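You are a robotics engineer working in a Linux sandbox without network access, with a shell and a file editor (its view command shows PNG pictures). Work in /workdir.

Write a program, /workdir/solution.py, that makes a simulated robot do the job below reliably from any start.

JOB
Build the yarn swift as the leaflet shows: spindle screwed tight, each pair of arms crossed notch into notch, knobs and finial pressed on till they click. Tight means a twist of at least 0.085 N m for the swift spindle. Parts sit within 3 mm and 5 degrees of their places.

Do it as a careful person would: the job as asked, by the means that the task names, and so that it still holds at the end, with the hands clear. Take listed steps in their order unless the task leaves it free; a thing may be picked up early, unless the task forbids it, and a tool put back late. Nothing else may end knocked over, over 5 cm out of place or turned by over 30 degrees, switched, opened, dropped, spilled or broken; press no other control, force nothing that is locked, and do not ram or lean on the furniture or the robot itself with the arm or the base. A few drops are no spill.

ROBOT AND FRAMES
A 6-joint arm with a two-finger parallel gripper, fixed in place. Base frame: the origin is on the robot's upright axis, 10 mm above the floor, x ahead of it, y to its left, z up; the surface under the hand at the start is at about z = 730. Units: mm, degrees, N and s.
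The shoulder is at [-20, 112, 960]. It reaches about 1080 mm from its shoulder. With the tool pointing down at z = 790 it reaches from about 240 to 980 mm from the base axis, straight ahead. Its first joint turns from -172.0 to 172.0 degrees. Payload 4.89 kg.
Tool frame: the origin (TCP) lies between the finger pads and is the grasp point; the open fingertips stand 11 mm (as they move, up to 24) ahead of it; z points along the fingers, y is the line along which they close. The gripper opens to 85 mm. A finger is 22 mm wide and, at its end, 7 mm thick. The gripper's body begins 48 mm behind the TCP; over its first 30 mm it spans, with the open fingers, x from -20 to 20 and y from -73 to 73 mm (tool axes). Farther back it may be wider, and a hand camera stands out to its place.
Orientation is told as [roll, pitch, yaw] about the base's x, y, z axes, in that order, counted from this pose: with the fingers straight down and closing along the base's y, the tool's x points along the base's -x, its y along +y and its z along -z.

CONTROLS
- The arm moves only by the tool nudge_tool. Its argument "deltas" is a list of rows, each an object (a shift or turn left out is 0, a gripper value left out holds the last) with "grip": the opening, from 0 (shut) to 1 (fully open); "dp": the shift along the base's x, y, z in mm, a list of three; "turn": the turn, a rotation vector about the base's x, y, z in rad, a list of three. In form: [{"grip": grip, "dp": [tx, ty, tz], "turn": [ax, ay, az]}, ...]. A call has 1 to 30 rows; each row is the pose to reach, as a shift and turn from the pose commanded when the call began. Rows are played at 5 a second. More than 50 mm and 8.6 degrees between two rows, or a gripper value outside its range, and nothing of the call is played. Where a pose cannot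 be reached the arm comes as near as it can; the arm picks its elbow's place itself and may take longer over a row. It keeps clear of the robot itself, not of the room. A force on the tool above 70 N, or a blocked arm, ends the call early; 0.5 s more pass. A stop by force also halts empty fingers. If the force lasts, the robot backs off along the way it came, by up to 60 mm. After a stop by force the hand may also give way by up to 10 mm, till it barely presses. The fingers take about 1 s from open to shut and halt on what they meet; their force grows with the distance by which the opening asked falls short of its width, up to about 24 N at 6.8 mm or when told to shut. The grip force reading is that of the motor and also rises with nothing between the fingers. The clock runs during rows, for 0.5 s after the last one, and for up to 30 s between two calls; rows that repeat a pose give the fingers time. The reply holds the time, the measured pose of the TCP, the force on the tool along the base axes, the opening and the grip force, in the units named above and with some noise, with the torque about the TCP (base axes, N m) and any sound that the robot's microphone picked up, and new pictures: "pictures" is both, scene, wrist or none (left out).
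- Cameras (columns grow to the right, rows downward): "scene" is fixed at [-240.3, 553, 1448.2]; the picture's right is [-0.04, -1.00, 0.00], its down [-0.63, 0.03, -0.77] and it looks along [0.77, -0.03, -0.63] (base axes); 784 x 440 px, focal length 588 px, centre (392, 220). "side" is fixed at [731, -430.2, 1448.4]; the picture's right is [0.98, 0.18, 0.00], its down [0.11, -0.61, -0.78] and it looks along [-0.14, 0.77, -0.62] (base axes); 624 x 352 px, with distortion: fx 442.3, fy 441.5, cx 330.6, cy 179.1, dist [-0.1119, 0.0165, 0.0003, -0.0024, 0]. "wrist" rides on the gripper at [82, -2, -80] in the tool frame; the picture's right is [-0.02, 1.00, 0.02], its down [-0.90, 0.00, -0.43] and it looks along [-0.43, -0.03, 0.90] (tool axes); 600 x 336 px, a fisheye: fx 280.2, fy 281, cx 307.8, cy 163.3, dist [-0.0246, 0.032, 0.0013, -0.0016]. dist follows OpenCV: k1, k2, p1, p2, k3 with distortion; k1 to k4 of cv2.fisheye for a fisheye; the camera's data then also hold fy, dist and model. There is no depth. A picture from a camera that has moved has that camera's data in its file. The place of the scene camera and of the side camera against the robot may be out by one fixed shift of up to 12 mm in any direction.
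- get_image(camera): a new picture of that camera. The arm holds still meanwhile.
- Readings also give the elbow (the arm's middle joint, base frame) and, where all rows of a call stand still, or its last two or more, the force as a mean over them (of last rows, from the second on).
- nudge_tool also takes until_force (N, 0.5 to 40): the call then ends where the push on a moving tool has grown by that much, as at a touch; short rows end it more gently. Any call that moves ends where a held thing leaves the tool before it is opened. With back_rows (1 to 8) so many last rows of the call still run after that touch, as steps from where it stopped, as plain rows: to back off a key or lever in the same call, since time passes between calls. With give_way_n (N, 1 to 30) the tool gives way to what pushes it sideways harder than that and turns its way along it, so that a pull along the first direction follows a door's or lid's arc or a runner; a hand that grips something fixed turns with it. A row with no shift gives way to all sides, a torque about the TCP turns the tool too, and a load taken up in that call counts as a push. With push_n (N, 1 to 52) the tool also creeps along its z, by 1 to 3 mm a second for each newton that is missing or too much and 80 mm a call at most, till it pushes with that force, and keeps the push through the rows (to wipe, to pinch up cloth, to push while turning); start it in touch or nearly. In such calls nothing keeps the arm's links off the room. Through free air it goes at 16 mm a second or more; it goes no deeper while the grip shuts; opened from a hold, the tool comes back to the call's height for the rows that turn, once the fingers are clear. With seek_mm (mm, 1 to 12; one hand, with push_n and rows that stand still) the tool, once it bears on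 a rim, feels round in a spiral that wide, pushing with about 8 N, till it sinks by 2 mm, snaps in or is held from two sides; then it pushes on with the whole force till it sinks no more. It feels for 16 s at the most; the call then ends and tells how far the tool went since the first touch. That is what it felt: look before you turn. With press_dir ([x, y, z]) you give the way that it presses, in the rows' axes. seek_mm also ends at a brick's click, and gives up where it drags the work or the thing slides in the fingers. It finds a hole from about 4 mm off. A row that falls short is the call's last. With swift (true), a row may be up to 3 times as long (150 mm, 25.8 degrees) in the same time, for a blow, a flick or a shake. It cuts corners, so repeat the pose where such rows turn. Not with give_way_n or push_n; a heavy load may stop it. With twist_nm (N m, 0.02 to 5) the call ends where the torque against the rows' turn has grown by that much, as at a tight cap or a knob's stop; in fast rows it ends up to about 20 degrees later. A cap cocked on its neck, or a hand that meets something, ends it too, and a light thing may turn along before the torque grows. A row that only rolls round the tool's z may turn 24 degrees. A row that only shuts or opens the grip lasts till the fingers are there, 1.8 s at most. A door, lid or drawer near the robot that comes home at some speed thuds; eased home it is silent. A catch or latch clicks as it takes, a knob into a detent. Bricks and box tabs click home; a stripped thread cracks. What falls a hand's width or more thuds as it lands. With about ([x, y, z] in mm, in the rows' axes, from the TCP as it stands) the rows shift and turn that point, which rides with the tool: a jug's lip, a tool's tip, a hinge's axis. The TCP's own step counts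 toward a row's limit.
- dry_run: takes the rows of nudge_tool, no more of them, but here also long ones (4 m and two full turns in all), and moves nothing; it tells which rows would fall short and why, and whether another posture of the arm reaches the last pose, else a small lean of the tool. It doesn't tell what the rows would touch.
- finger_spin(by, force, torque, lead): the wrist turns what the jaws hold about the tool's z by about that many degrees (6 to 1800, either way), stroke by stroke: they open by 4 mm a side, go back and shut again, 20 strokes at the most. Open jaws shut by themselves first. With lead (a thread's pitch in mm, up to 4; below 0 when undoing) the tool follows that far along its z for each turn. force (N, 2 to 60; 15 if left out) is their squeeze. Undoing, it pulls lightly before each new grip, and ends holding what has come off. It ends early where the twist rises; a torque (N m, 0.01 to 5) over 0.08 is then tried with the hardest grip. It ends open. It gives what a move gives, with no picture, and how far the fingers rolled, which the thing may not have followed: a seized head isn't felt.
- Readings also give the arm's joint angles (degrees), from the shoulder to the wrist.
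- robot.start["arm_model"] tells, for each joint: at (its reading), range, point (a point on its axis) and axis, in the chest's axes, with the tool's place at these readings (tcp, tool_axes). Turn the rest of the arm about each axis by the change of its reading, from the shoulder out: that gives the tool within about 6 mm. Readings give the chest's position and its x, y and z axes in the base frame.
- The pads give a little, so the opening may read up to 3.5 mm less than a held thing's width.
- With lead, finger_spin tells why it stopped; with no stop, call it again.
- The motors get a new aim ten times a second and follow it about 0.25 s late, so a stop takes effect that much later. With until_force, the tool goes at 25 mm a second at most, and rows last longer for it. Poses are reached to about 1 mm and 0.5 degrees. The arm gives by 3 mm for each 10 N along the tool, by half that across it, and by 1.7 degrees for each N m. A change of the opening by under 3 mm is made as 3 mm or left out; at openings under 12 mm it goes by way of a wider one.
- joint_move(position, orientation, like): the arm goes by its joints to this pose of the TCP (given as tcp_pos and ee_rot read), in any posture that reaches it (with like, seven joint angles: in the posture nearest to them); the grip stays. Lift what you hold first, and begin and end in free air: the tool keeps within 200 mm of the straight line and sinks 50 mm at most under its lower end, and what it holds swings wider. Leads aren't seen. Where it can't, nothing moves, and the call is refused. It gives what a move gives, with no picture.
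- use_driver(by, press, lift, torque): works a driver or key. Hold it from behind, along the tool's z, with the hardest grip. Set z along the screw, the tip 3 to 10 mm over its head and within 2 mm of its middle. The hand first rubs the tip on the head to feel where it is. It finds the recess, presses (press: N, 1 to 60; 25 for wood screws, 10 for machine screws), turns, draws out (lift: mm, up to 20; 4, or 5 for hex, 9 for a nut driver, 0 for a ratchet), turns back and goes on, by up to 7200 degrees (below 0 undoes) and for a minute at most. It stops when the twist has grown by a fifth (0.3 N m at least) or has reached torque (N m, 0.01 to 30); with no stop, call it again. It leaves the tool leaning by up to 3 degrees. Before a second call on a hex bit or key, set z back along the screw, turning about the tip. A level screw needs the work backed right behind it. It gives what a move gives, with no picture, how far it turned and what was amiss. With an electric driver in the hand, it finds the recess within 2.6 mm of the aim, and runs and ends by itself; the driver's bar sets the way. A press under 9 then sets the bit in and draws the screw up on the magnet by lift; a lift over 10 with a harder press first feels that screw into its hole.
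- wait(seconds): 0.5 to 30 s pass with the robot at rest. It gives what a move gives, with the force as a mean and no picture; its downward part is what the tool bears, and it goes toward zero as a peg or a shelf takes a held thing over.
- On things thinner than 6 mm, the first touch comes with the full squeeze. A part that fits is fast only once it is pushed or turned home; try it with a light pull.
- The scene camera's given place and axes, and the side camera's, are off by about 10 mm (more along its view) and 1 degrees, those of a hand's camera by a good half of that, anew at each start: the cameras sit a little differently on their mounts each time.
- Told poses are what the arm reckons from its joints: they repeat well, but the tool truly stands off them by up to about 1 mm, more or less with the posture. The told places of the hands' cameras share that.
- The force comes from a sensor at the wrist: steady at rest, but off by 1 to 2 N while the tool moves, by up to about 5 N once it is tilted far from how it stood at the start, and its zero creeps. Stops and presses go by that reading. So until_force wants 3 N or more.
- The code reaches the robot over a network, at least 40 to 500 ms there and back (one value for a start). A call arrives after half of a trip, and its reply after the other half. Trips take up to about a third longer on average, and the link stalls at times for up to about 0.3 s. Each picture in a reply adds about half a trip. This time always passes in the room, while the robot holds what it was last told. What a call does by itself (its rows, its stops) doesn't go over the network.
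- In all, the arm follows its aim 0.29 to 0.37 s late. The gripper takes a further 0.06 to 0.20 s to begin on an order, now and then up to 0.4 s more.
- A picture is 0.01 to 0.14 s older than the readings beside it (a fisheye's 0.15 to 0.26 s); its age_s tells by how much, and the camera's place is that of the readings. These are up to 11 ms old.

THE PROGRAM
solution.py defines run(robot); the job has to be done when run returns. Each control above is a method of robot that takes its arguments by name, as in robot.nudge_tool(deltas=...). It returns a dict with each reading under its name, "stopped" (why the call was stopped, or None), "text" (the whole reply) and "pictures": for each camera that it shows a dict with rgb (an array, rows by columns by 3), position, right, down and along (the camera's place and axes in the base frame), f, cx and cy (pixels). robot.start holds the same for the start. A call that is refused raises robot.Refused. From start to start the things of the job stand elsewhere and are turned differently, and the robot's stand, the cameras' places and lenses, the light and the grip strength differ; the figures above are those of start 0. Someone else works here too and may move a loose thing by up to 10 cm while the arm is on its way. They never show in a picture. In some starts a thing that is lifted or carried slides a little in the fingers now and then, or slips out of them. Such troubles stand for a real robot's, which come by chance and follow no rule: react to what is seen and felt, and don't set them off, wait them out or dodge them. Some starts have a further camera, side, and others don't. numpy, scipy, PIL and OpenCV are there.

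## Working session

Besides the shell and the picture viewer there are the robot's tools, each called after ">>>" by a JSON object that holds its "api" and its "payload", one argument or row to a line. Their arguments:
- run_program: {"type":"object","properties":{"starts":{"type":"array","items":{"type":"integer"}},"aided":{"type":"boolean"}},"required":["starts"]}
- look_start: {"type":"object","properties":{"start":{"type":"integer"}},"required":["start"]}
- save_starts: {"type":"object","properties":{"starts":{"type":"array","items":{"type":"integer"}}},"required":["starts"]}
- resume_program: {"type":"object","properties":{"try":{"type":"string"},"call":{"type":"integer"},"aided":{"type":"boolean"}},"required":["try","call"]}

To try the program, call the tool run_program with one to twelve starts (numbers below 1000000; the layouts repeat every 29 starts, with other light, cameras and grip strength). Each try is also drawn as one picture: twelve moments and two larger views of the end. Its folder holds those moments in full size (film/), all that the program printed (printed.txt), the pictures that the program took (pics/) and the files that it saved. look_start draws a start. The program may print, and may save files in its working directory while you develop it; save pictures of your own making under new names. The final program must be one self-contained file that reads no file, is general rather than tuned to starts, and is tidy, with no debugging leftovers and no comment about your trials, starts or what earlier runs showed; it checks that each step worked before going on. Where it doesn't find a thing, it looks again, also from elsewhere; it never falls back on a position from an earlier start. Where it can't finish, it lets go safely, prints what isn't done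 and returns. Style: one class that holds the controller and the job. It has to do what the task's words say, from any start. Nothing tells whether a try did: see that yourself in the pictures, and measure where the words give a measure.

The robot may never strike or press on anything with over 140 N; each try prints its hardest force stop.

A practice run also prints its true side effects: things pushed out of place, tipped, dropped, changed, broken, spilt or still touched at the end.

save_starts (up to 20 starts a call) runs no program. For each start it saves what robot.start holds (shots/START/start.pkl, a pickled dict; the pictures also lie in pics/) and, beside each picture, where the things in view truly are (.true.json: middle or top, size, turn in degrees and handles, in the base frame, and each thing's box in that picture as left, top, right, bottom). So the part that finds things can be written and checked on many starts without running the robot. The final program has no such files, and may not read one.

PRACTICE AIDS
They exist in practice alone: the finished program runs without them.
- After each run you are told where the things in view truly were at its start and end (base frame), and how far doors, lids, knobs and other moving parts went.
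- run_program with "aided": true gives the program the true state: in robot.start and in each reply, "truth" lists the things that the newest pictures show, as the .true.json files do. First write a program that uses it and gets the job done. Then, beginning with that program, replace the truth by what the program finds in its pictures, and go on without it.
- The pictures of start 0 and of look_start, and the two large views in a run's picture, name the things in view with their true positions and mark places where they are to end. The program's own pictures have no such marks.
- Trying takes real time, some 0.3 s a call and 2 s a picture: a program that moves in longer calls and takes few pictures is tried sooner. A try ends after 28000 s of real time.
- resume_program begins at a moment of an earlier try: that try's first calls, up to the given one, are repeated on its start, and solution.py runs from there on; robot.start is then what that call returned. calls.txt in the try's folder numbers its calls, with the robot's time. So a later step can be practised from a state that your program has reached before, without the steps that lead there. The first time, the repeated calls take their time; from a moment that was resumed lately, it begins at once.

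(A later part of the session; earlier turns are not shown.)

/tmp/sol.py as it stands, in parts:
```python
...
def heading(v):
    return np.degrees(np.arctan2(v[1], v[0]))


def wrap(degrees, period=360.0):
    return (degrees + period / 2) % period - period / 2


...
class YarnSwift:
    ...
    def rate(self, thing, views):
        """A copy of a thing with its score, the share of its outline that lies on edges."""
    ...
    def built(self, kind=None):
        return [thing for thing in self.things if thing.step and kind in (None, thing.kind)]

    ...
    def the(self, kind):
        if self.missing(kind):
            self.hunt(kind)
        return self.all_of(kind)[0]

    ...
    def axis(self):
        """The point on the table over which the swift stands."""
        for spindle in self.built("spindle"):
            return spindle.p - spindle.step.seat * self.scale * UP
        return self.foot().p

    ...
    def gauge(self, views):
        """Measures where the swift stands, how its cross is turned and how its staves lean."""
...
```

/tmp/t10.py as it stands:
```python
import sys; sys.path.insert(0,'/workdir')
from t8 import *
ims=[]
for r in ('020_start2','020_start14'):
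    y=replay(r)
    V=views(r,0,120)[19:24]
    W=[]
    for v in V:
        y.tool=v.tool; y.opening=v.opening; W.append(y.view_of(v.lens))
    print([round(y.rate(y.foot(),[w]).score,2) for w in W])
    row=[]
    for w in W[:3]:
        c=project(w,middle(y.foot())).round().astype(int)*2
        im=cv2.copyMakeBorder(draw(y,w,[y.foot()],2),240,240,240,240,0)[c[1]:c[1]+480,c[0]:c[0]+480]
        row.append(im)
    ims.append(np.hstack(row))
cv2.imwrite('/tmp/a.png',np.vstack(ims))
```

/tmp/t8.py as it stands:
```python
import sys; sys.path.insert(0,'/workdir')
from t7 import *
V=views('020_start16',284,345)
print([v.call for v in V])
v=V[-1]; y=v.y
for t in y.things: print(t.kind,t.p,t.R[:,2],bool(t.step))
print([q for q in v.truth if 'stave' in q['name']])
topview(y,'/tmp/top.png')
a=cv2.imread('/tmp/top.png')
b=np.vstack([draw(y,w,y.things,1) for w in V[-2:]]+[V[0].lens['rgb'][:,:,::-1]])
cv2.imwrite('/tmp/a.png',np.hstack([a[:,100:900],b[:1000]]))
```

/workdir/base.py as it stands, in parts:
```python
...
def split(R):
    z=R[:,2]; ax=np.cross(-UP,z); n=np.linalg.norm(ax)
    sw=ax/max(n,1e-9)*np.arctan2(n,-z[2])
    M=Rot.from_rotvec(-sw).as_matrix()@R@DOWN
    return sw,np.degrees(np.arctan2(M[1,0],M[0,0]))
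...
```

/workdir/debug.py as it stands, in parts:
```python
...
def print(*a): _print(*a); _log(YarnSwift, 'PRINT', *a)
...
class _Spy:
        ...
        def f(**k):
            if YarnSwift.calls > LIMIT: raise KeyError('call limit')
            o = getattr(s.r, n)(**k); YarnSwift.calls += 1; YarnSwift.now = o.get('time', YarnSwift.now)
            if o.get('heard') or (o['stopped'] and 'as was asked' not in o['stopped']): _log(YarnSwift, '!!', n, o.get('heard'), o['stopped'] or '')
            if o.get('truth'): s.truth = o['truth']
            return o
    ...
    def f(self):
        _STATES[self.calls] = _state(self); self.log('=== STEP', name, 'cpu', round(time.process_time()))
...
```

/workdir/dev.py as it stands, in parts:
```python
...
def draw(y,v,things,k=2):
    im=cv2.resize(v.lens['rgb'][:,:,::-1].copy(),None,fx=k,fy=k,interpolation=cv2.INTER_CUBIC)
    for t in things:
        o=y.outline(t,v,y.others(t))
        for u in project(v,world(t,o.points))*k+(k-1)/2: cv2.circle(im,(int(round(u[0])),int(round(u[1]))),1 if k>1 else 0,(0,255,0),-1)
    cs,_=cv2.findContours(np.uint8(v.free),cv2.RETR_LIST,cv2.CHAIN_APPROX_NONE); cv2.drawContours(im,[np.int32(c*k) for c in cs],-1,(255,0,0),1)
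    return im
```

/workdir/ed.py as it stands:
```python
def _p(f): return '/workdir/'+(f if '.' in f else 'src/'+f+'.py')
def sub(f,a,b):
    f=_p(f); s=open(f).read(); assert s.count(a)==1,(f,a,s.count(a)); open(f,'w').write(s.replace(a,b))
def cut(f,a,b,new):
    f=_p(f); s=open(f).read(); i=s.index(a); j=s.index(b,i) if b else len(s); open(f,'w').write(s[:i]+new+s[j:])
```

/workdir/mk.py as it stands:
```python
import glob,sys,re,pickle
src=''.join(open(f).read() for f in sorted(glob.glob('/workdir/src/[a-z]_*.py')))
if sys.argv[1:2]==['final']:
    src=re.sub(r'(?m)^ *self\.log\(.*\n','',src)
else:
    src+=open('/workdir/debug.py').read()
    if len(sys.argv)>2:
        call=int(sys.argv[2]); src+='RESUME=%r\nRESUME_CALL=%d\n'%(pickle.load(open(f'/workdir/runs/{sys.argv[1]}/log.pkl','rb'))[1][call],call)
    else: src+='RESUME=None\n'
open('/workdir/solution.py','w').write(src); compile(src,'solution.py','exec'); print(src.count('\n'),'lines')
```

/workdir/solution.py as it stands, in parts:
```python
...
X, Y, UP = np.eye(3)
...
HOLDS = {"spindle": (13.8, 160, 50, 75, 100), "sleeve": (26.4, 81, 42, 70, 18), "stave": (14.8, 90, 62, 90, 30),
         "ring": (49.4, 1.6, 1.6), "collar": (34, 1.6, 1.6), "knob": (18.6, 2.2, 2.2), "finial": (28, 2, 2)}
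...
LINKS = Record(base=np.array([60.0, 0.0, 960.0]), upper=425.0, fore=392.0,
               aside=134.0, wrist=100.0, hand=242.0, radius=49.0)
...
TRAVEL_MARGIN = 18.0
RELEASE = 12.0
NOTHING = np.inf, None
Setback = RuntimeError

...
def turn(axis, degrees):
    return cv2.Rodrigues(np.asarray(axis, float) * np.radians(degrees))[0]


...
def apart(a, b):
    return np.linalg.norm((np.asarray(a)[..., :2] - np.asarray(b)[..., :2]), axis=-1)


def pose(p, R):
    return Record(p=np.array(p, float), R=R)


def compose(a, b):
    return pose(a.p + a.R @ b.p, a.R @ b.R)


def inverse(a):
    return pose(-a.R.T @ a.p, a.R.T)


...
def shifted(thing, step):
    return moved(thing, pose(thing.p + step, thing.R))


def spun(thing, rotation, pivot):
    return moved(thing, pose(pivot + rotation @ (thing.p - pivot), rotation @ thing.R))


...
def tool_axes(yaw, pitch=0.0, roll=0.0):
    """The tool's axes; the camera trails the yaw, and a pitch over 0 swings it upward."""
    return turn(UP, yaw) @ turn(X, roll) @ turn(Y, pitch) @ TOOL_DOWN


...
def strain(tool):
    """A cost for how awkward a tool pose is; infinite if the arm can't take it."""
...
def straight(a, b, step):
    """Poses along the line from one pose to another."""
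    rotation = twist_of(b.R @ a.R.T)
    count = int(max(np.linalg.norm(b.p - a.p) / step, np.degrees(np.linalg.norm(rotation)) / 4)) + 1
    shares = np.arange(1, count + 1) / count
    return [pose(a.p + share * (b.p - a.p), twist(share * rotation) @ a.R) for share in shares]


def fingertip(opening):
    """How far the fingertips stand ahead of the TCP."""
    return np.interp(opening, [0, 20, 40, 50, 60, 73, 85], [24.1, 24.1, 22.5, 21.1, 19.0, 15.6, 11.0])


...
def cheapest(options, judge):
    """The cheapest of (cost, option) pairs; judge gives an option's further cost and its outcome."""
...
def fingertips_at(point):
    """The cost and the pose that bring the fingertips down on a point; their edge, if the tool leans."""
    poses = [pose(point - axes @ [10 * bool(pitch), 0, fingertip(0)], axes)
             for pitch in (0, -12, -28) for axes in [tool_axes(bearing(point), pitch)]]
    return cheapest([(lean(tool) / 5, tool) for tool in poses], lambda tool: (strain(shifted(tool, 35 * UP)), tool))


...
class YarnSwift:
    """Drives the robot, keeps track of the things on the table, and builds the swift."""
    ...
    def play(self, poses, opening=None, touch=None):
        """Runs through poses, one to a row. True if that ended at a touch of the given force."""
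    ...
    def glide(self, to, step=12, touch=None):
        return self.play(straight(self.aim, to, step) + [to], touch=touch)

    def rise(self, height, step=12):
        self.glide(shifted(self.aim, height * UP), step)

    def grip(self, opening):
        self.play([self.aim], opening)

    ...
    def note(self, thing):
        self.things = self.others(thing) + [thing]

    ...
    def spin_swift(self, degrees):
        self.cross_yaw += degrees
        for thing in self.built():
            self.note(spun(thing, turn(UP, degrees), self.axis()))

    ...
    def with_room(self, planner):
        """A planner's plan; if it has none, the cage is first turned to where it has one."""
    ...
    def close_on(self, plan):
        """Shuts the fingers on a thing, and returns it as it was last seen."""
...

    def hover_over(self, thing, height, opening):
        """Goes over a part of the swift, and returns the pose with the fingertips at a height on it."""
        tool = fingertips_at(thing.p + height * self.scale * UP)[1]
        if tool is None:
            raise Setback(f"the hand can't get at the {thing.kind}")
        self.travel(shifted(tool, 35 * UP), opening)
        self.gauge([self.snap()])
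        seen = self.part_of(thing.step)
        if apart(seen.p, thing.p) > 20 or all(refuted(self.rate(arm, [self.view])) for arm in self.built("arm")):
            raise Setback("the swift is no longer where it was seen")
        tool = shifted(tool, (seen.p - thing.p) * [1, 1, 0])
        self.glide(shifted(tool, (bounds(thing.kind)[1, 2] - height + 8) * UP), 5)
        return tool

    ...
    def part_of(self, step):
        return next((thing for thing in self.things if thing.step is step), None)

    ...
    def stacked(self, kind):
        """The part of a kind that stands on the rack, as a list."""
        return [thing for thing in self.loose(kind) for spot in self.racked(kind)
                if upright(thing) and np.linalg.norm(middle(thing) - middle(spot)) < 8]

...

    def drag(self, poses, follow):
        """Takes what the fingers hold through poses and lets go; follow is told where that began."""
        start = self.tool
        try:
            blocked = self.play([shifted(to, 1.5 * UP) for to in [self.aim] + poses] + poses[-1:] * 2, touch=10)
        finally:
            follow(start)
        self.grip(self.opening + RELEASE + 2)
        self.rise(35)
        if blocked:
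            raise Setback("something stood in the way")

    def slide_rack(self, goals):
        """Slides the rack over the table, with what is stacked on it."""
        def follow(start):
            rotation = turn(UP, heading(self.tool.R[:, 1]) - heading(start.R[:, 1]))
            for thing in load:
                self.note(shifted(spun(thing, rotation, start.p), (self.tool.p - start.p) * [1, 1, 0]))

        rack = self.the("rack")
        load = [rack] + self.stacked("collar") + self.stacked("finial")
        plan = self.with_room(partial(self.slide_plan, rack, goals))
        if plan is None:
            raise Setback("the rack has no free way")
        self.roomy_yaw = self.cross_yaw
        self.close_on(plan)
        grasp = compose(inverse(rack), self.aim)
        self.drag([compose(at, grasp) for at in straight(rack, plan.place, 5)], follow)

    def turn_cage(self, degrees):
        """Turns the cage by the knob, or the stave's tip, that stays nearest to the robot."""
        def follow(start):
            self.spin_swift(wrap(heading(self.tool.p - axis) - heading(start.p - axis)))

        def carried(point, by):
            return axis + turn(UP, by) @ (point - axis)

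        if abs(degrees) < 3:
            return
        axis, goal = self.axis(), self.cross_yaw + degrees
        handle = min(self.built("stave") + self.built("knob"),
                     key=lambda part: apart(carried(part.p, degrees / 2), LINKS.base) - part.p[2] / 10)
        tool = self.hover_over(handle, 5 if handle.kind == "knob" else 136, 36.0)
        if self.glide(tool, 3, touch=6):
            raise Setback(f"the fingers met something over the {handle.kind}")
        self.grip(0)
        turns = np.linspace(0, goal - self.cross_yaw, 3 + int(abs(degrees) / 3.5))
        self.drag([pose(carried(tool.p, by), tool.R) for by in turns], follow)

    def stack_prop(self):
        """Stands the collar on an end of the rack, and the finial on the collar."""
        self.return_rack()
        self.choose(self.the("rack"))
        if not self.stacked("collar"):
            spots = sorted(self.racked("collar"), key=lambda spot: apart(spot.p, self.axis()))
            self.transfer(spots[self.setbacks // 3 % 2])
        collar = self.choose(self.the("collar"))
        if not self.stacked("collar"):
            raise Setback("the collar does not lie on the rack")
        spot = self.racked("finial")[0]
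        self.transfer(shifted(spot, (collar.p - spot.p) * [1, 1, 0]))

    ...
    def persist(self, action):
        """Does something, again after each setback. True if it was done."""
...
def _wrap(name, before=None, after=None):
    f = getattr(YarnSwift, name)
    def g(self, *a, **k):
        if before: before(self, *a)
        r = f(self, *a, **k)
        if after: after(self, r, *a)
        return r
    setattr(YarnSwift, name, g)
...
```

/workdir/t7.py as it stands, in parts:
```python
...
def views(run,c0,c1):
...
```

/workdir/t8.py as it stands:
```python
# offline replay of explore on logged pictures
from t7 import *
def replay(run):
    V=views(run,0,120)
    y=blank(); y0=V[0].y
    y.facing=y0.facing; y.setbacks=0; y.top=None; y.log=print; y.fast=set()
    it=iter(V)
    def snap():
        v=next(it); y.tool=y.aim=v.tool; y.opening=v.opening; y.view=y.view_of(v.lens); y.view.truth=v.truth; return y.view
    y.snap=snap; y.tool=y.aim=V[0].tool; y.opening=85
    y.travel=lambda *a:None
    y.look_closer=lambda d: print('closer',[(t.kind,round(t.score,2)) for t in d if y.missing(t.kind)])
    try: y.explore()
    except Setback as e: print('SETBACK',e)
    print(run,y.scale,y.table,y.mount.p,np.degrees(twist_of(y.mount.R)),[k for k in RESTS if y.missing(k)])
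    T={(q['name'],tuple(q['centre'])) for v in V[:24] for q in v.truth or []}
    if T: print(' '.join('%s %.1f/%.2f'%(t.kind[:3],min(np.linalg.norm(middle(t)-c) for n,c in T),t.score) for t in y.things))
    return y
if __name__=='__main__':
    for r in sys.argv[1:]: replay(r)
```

View /tmp/a.png

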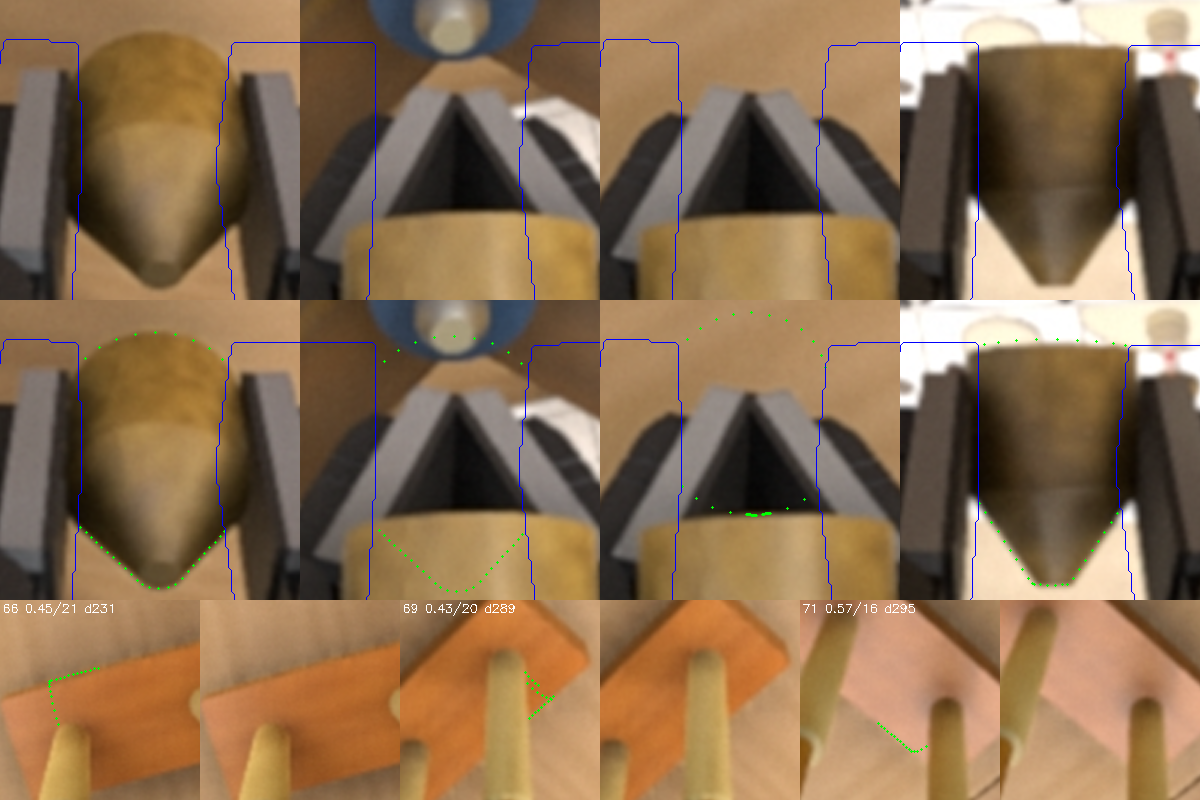

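```bash
cd /workdir && sed -n '/STEP press_knobs/,/STEP clear/p' runs/030_start61/log.txt | grep -v -E "press .* \[\]|inhand|descend" | cut -c1-150; echo; grep -B7 -A9 "swift is no longer" runs/030_start60/log.txt | cut -c1-170; echo;  grep -B3 -A5 "closed to" runs/030_start83/log.txt | cut -c1-170; echo; grep -h inhand runs/02[46]*/log.txt runs/030*/log.txt | awk '$4<0.5 || $6<0.62' | cut -c1-80 | sort -k3,3 | head -50
```

```text
[420] === STEP press_knobs cpu 105
[430] pick col(608,-232,748.9)0.69 lean 0 grasp [ 0.    0.   24.67] gap 9.0
[450] pick fin(765,-102,756.3)0.58 lean 38 grasp [-19.58   0.    24.64] gap 4.5
[465] prop 320.37 32.3
[465] pick rac(741,-54,752.7)0.85 lean 0 grasp [34.    0.   23.64] gap 9.0
[478] prop 131.13 32.15
[496] !! nudge_tool snap 
[496] press 4.44 13.1 ['snap']
[512] !! nudge_tool snap 
[512] press 4.25 7.7 ['snap']
[533] !! nudge_tool snap 
[533] press 5.16 18.9 ['snap']
[542] PRINT Setback: something stood in the way.
[544] === STEP press_knobs cpu 136
[550] UPDATE gone ['foo(548,-345,765.2)0.78'] new ['foo(541,-353,764.9)0.60', 'spi(541,-353,869.5)0.00', 'rin(541,-353,808.4)0.00', 'sle(541,-353,874.
[554] prop 142.01 32.36
[554] pick rac(685,-207,752.6)0.82 lean 0 grasp [-34.     0.    23.64] gap 9.0
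[566] prop 131.9 32.38
[584] !! nudge_tool snap 
[584] press 4.76 16.9 ['snap']
[593] === STEP clear_prop cpu 142

[496] prop 182.61 31.87
[496] pick rac(486,691,747.5)0.77 lean 0 grasp [-50.     0.    22.69] gap 9.0
[508] prop 130.65 31.91
[521] press 3.58 3.6 []
[522] press 3.78 5.2 []
[523] !! nudge_tool snap 
[523] press 4.68 7.6 ['snap']
[534] PRINT Setback: the swift is no longer where it was seen.
[536] === STEP press_knobs cpu 134
[545] prop 130.47 31.79
[550] press 3.97 3.2 []
[551] press 4.17 5.6 []
[552] !! nudge_tool snap 
[552] press 5.37 7.5 ['snap']
[567] press 2.8 3.7 []
[568] press 3.0 5.7 []
[569] press 3.5 9.2 []

[94] confirm 0.79 373 [ 0.   -0.03  0.69] 0.07
[94] === STEP 1 bearing ring cpu 76
[98] pick rin(666,329,737.8)0.89 lean 39 grasp [-7.03  0.   24.89] gap 9.0
[103] PRINT Setback: the fingers closed to 0.0 mm on the ring.
[105] === STEP 1 bearing ring cpu 76
[115] UPDATE gone ['rin(666,329,737.8)0.89'] new ['rin(716,310,737.7)0.89']
[115] sighting 0.22 139
[119] pick rin(716,310,737.8)0.89 lean 39 grasp [-7.03  0.   24.89] gap 9.0
[124] !! nudge_tool None stopped in row 6: the held thing left the tool; the commanded pose is now the measured one

[160] inhand arm 0.42 60 0.84 57 [ 0.55  0.   -0.18] 1.09
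[177] inhand arm 0.32 59 0.83 73 [-0.11  0.07 -5.72] 4.89
[328] inhand arm 0.37 91 0.74 90 [-0.08 -0.03 -4.11] 3.94
[352] inhand arm 0.37 57 0.68 58 [0.03 0.3  0.49] -0.04
[354] inhand arm 0.44 57 0.67 58 [-0.01  0.29  0.03] -0.02
[356] inhand arm 0.46 57 0.69 58 [-0.    0.26  0.07] -0.06
[507] inhand arm 0.5 83 0.61 84 [-0.1   0.26  1.15] -1.09
[646] inhand collar 0.03 51 0.3 49 [ 0.26 -0.03  1.94] 4.21
[775] inhand collar 0.34 53 0.76 52 [0.14 0.04 0.92] 0.4
[452] inhand finial 0.48 38 0.78 38 [ 0.39  0.05 -0.25] -1.34
[471] inhand finial 0.16 62 0.78 62 [-0.07  0.01  1.54] 2.49
[499] inhand finial 0.43 49 0.7 49 [-0.07 -0.08  0.59] 0.97
[622] inhand finial 0.34 35 0.86 35 [0.1  0.02 1.1 ] -0.33
[667] inhand finial 0.44 34 0.81 34 [-0.23  0.09 -0.84] 0.11
[710] inhand finial 0.0 34 0.47 45 [  0.1    0.07 -11.12] -12.09
[741] inhand finial 0.0 34 0.5 40 [  0.16   0.03 -10.49] -11.97
[768] inhand finial 0.0 34 0.52 41 [  0.16   0.04 -10.63] -12.37
[770] inhand finial 0.53 40 0.52 40 [0.03 0.   0.15] -0.02
[128] inhand knob 0.54 14 0.6 15 [-0.12 -0.07 -0.34] 0.11
[352] inhand knob 0.28 17 0.77 17 [ 0.1  -0.04  0.76] 0.04
[360] inhand knob 0.59 15 0.59 15 [ 0.04  0.03 -0.11] -0.15
[400] inhand knob 0.45 16 0.77 16 [ 0.09 -0.02  0.58] -0.08
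[405] inhand knob 0.49 18 0.68 18 [0.13 0.04 0.45] -0.02
[407] inhand knob 0.58 18 0.6 18 [ 0.05  0.06 -0.1 ] 0.02
[410] inhand knob 0.43 21 0.81 20 [0.18 0.02 0.7 ] -0.3
[445] inhand knob 0.34 17 0.76 18 [ 0.13 -0.04  0.86] -0.07
[454] inhand knob 0.49 15 0.63 24 [ 0.3   0.07 -0.13] 4.03
[521] inhand knob 0.44 20 0.81 22 [ 0.16  0.03 -0.79] 0.16
[66] inhand knob 0.45 20 0.8 20 [0.12 0.08 0.71] -0.15
[152] inhand ring 0.19 68 0.85 69 [-0.27  0.1  -2.35] 3.96
[214] inhand sleeve 0.49 80 0.85 80 [ 0.35 -0.1   0.83] 0.05
[320] inhand sleeve 0.41 74 0.77 74 [0.39 0.39 0.12] 0.16
[322] inhand sleeve 0.45 72 0.77 72 [0.19 0.34 0.14] -0.1
[324] inhand sleeve 0.42 72 0.77 72 [0.04 0.39 0.12] -0.01
[379] inhand spindle 0.14 151 0.18 142 [  4.96   0.01 -15.2 ] -4.43
[408] inhand spindle 0.45 150 0.77 155 [-0.51  0.27 -4.54] 1.17
[464] inhand spindle 0.35 148 0.61 142 [0.43 0.15 1.17] -1.69
[67] inhand spindle 0.47 24 0.84 26 [ 0.25 -0.28 -3.07] 0.52
[95] inhand spindle 0.2 29 0.43 39 [ 1.66 -0.04  0.31] 8.74
[196] inhand stave 0.45 97 0.85 114 [  0.17   0.02 -14.17] 0.53
[227] inhand stave 0.44 85 0.8 82 [-0.05  0.44  0.19] 0.84
[256] inhand stave 0.38 73 0.63 64 [0.04 0.46 0.1 ] 0.2
[258] inhand stave 0.35 75 0.61 65 [-0.02  0.48 -0.29] 0.0
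[308] inhand stave 0.43 83 0.78 84 [-0.01 -0.06 -3.51] 0.74
[308] inhand stave 0.48 73 0.77 65 [-0.09  0.38 -0.6 ] 0.73
[416] inhand stave 0.11 45 0.3 47 [ 5.46 -0.01 -2.33] -12.03
[431] inhand stave 0.39 44 0.41 44 [-0.03 -0.11 -0.07] 0.19
[538] inhand stave 0.49 78 0.86 77 [ 0.48 -0.    0.32] 0.94
```

```bash
cd /workdir && export OMP_NUM_THREADS=1 OPENBLAS_NUM_THREADS=1 && cat > t23.py <<'E'
from t10 import *
ims=[]
for run,c0,c1 in (('030_start61',476,552),('030_start60',508,548)):
  for v in views(run,c0,c1):
    y=v.y; f=y.the('finial'); a=y.cross_yaw
    before=[round(float(y.rate(t,[v]).score),2) for t in y.built('arm')]
    y.gauge([v]); print(v.call,round(a,1),round(y.cross_yaw,1),'lag',round(wrap(heading(f.p-y.axis())-y.cross_yaw,90),1),'prop',round(heading(f.p-y.axis())),'tool',round(heading(y.tool.p-y.axis())),before,[(round(float(y.rate(t,[v]).score),2),y.rate(t,[v]).shown) for t in y.built('arm')])
    if (run[-2:],v.call) in (('61',536),('61',546),('61',548),('61',550),('60',526),('60',534)): ims.append(draw(y,v,y.built('arm')+[f],1))
ims=(ims*2)[:6]
cv2.imwrite('/tmp/a.png',np.vstack([np.hstack(ims[k:k+2]) for k in (0,2,4)]))
E
python3 t23.py; sed -n 534,545p runs/030_start61/calls.txt;  sed -n 513,524p runs/030_start61/calls.txt
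```

```text
476 -80.1 -80.4 lag -39.6 prop 60 tool 56 [0.42, 0.4, 0.41, 0.72] [(0.22, 25), (0.1, 25), (0.58, 17), (0.8, 59)]
478 -80.1 -80.0 lag -40.0 prop 60 tool 61 [0.59, 0.67, 0.01, 0.22] [(0.0, 8), (0.13, 14), (0.71, 147), (0.71, 130)]
481 -80.1 -80.3 lag -39.5 prop 60 tool -170 [0.66, 0.44, 0.58, 0.59] [(0.68, 114), (0.75, 68), (0.71, 79), (0.69, 101)]
489 -119.6 -116.0 lag -3.8 prop 60 tool 60 [0.17, 0.15, 0.13, 0.18] [(0.63, 79), (0.79, 96), (0.76, 114), (0.77, 132)]
499 -116.0 -115.9 lag -3.9 prop 60 tool 65 [0.73, 0.66, 0.68, 0.31] [(0.75, 103), (0.77, 107), (0.8, 105), (0.71, 104)]
507 -29.2 -29.1 lag -0.7 prop 60 tool 60 [0.63, 0.27, 0.43, 0.26] [(0.24, 97), (0.71, 102), (0.7, 131), (0.73, 120)]
515 -29.1 -29.2 lag -0.6 prop 60 tool 61 [0.25, 0.67, 0.49, 0.52] [(0.26, 101), (0.75, 100), (0.7, 102), (0.77, 110)]
524 60.3 59.8 lag 0.4 prop 60 tool 61 [0.19, 0.17, 0.15, 0.23] [(0.22, 110), (0.16, 111), (0.58, 102), (0.71, 132)]
536 59.8 59.1 lag 1.1 prop 60 tool 60 [0.19, 0.17, 0.34, 0.41] [(0.2, 106), (0.18, 104), (0.67, 98), (0.69, 111)]
548 146.4 140.9 lag 9.3 prop 60 tool 112 [0.14, 0.1, 0.13, 0.09] [(0.05, 41), (0.06, 117), (0.47, 117), (0.46, 151)]
550 146.4 140.9 lag 9.3 prop 60 tool -158 [0.16, 0.12, 0.12, 0.11] [(0.11, 120), (0.16, 148), (0.29, 48), (0.56, 127)]
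552 141.0 140.6 lag 8.4 prop 59 tool 61 [0.51, 0.0, 0.56, 0.3] [(0.0, 0), (0.29, 16), (0.7, 122), (0.66, 98)]
508 44.5 44.5 lag 9.7 prop 144 tool 143 [0.61, 0.47, 0.0, 0.0] [(0.0, 0), (0.0, 0), (0.7, 132), (0.78, 76)]
510 44.5 44.3 lag 10.0 prop 144 tool -135 [0.58, 0.73, 0.42, 0.53] [(0.77, 36), (0.76, 93), (0.54, 26), (0.73, 68)]
518 54.5 49.6 lag 4.8 prop 144 tool 145 [0.2, 0.2, 0.2, 0.23] [(0.2, 112), (0.78, 103), (0.8, 136), (0.71, 111)]
526 49.6 49.5 lag 4.9 prop 144 tool -131 [0.16, 0.73, 0.61, 0.55] [(0.16, 48), (0.73, 87), (0.71, 36), (0.68, 71)]
534 -35.7 -35.7 lag 0.1 prop 144 tool 144 [0.18, 0.1, 0.16, 0.27] [(0.18, 103), (0.11, 111), (0.17, 112), (0.27, 140)]
538 -35.7 -33.7 lag -1.9 prop 144 tool -177 [0.13, 0.12, 0.14, 0.23] [(0.23, 112), (0.16, 96), (0.15, 148), (0.71, 145)]
540 -35.7 -33.6 lag -2.1 prop 144 tool -85 [0.18, 0.16, 0.2, 0.26] [(0.19, 106), (0.14, 105), (0.22, 145), (0.73, 145)]
543 -33.8 -28.3 lag -7.3 prop 144 tool 143 [0.38, 0.14, 0.0, 0.0] [(0.16, 71), (0.0, 0), (0.0, 0), (0.77, 124)]
545 -33.8 -30.6 lag -5.1 prop 144 tool 166 [0.17, 0.14, 0.13, 0.65] [(0.67, 144), (0.7, 118), (0.54, 32), (0.47, 46)]
547 -33.8 -33.7 lag -1.8 prop 144 tool 146 [0.24, 0.1, 0.16, 0.6] [(0.25, 102), (0.11, 110), (0.16, 112), (0.7, 146)]
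534 1790.0 s nudge_tool
535 1791.6 s nudge_tool
536 1792.1 s get_image
537 1794.2 s nudge_tool
538 1797.3 s nudge_tool
539 1798.9 s nudge_tool
540 1807.7 s nudge_tool
541 1809.7 s nudge_tool
542 1811.6 s nudge_tool
543 1813.0 s nudge_tool
544 1815.7 s nudge_tool
545 1821.2 s nudge_tool
513 1742.8 s nudge_tool
514 1744.5 s nudge_tool
515 1744.9 s get_image
516 1747.0 s nudge_tool
517 1750.0 s nudge_tool
518 1751.8 s nudge_tool
519 1760.4 s nudge_tool
520 1761.7 s nudge_tool
521 1763.3 s nudge_tool
522 1765.2 s nudge_tool
523 1769.7 s nudge_tool
524 1770.1 s get_image
```

View /tmp/a.png

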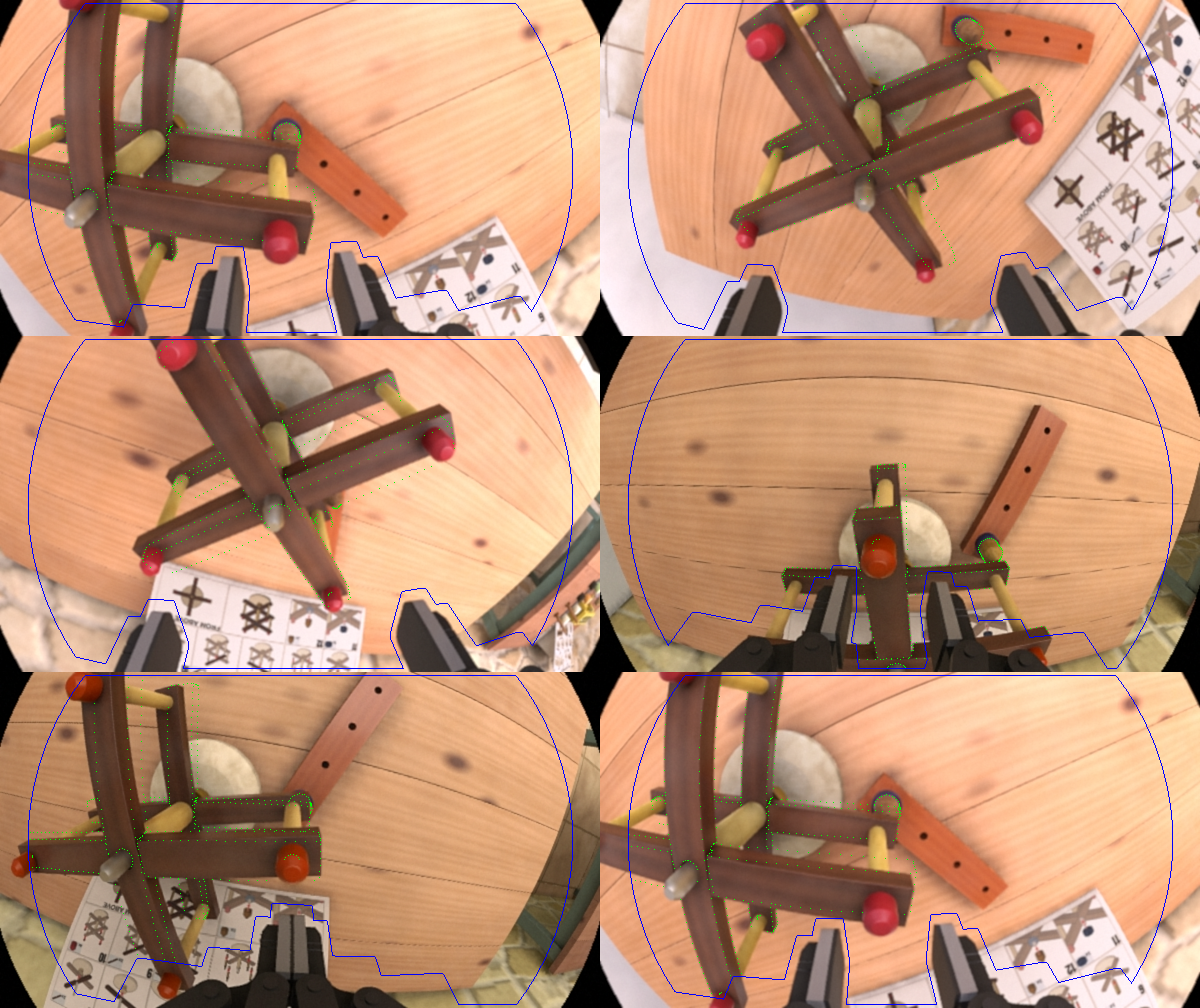

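```bash
cd /workdir && export OMP_NUM_THREADS=1 OPENBLAS_NUM_THREADS=1 && cp -r src /tmp/src_run030 && python3 - <<'E'
from ed import *
cut('j_prop','    def drag(self','    def stack_prop','''    def slide_rack(self, goals):
        """Slides the rack over the table, with what is stacked on it."""
        rack = self.the("rack")
        load = [rack] + self.stacked("collar") + self.stacked("finial")
        plan = self.with_room(partial(self.slide_plan, rack, goals))
        if plan is None:
            raise Setback("the rack has no free way")
        self.roomy_yaw = self.cross_yaw
        self.close_on(plan)
        start, grasp = self.tool, compose(inverse(rack), shifted(self.aim, 1.5 * UP))
        try:
            blocked = self.play([compose(at, grasp) for at in [rack, *straight(rack, plan.place, 5)] + [plan.place] * 2],
                                touch=10)
        finally:
            rotation = turn(UP, heading(self.tool.R[:, 1]) - heading(start.R[:, 1]))
            for thing in load:
                self.note(shifted(spun(thing, rotation, start.p), (self.tool.p - start.p) * [1, 1, 0]))
        self.grip(self.opening + RELEASE + 2)
        self.rise(35)
        if blocked:
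            raise Setback("something stood in the rack's way")

    def push_round(self, handle, goal):
        """Pushes a knob, or a stave's tip, round the axis to a heading; it stays loose between the fingers."""
        height, width = (6, HOLDS["knob"][0]) if handle.kind == "knob" else (136, 9)
        tool = self.hover_over(handle, height, width * self.scale + 2 * PLAY, wrap(goal - self.heading_of(handle)))
        if self.glide(tool, 3, touch=6):
            raise Setback(f"the fingers met something over the {handle.kind}")
        axis, degrees = self.axis(), wrap(goal - self.heading_of(self.part_of(handle.step)))
        turns = np.linspace(0, degrees + np.copysign(np.degrees(PLAY / apart(tool.p, axis)), degrees),
                            4 + int(abs(degrees) / 4.5))
        poses = [spun(tool, turn(UP, by), axis) for by in [*turns, turns[-1], turns[-1], degrees]]
        blocked = self.play(poses, touch=5)
        self.spin_swift(wrap(heading(self.tool.p - axis) - heading(tool.p - axis)))
        self.rise(35)
        if blocked:
            raise Setback("something stood in the cage's way")

    def heading_of(self, part):
        return heading(part.p - self.axis())

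    def turn_cage(self, degrees):
        """Turns the cage by the end that stays nearest to the robot."""
        def distance(part):
            return apart(spun(part, turn(UP, degrees / 2), self.axis()).p, LINKS.base) - part.p[2] / 10

        if abs(degrees) >= 2:
            handle = min(self.built("stave") + self.built("knob"), key=distance)
            self.push_round(handle, self.heading_of(handle) + degrees)

''')
sub('a_head','RELEASE = 12.0\n','RELEASE = 12.0\nPLAY = 5.0\n')
sub('i_job','''    def hover_over(self, thing, height, opening):
        """Goes over a part of the swift, and returns the pose with the fingertips at a height on it."""
        tool = fingertips_at(thing.p + height * self.scale * UP)[1]
''','''    def hover_over(self, thing, height, opening, sweep=None):
        """Goes over a part of the swift, and returns the pose with the fingertips at a height on it."""
        point = thing.p + height * self.scale * UP
        if sweep is None:
            tool = fingertips_at(point)[1]
        else:
            tools = [pose(point + fingertip(opening) * UP, tool_axes(self.heading_of(thing) + yaw)) for yaw in (0, 180)]
            tool = cheapest([(0, tool) for tool in tools], lambda tool: (max(strain(shifted(spun(tool, turn(UP, by), self.axis()), 35 * UP)) for by in np.linspace(0, sweep, 7)), tool))[1]
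''')
E
python3 - <<'E'
import pickle
L,S=pickle.load(open('/workdir/runs/030_start61/log.pkl','rb'))
S[478]=[l for l in L if l['call']==478][0]['state']
pickle.dump((L,S),open('/workdir/runs/030_start61/log.pkl','wb'))
E
cat > exp_turn.py <<'E'
def _truth(s, tag):
    s.robot.get_image(camera='scene'); T = s.robot.truth
    c = np.array([q['centre'] for q in T if 'foot' in q['name']][0])
    s.log('TRUTH', tag, 'foot', c[:2], [(q['name'].split()[-1][:3], int(q['centre'][2]), q.get('turn', q.get('yaw')), q['tilt']) for q in T if q['name'].split()[-1] in ('arm', 'spindle', 'foot')],
          [(round(float(wrap(heading(q['centre'] - c) - s.cross_yaw, 90)), 1), int(q['centre'][2])) for q in T if q['name'].endswith('stave')], 'model', s.cross_yaw, s.force)
_wrap('push_round', after=lambda s, r, *a: _truth(s, 'turned'))
_wrap('press', after=lambda s, r, *a: _truth(s, 'pressed'))
YarnSwift.run = lambda s: (_truth(s, 'start'), s.log(s.robot.truth[0]), s.persist(s.press_knobs))
E
python3 mk.py 030_start61 478 && cat exp_turn.py >> solution.py
```

```text
2213 lines
```

>>> {"api": "resume_program", "payload": {
  "try": "030_start61",
  "call": 478,
  "aided": true
}}

```text
start 61: the program ran to its end; ended at 1870 s after 87 calls; force stops 0; side effects: none; picture: runs/031_start61/film.png
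truly, at the start (base frame, mm): stone foot middle [548.0, -345.0, 765.0], turned -15.0 degrees; bearing ring middle [798.0, -197.0, 747.0], turned -155.0 degrees; cross arm middle [707.0, -669.0, 752.0], turned 5.0 degrees; cross arm middle [643.0, -476.0, 752.0], turned -3.0 degrees; cross arm middle [723.0, -538.0, 752.0], turned -6.0 degrees; cross arm middle [553.0, -596.0, 752.0], turned 9.0 degrees; cane sleeve middle [491.0, 62.0, 790.0], turned 21.0 degrees; cane stave middle [660.0, -72.0, 815.0], turned 44.0 degrees; cane stave middle [714.0, -61.0, 815.0], turned -78.0 degrees; cane stave middle [769.0, -50.0, 815.0], turned -27.0 degrees; cane stave middle [823.0, -38.0, 815.0], turned -116.0 degrees; top collar middle [608.0, -233.0, 749.0], turned -20.0 degrees; swift spindle middle [610.0, 103.0, 756.0], turned 133.0 degrees; stave knob middle [456.0, -105.0, 753.0], turned -51.0 degrees; stave knob middle [710.0, -245.0, 753.0], turned 66.0 degrees; stave knob middle [873.0, 82.0, 753.0], turned 17.0 degrees
truly, at the end (base frame, mm): stone foot middle [548.0, -345.0, 765.0], turned -15.0 degrees; bearing ring middle [548.0, -346.0, 807.0], turned -171.0 degrees; cross arm middle [547.0, -346.0, 929.0], turned -174.0 degrees; cross arm middle [548.0, -346.0, 929.0], turned -86.0 degrees; cross arm middle [548.0, -346.0, 819.0], turned -174.0 degrees; cross arm middle [548.0, -346.0, 819.0], turned -86.0 degrees; cane sleeve middle [548.0, -346.0, 874.0], turned -110.0 degrees; cane stave middle [435.0, -358.0, 881.0], turned -90.0 degrees; cane stave middle [660.0, -334.0, 881.0], turned 163.0 degrees; cane stave middle [555.0, -459.0, 881.0], turned -145.0 degrees; cane stave middle [540.0, -234.0, 881.0], turned 90.0 degrees; top collar middle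 [608.0, -240.0, 767.0], turned 135.0 degrees; swift spindle middle [548.0, -345.0, 869.0], turned -25.0 degrees; stave knob middle [660.0, -334.0, 948.0], turned -149.0 degrees; stave knob middle [435.0, -358.0, 948.0], turned -67.0 degrees; stave knob middle [555.0, -459.0, 948.0], turned -109.0 degrees
```

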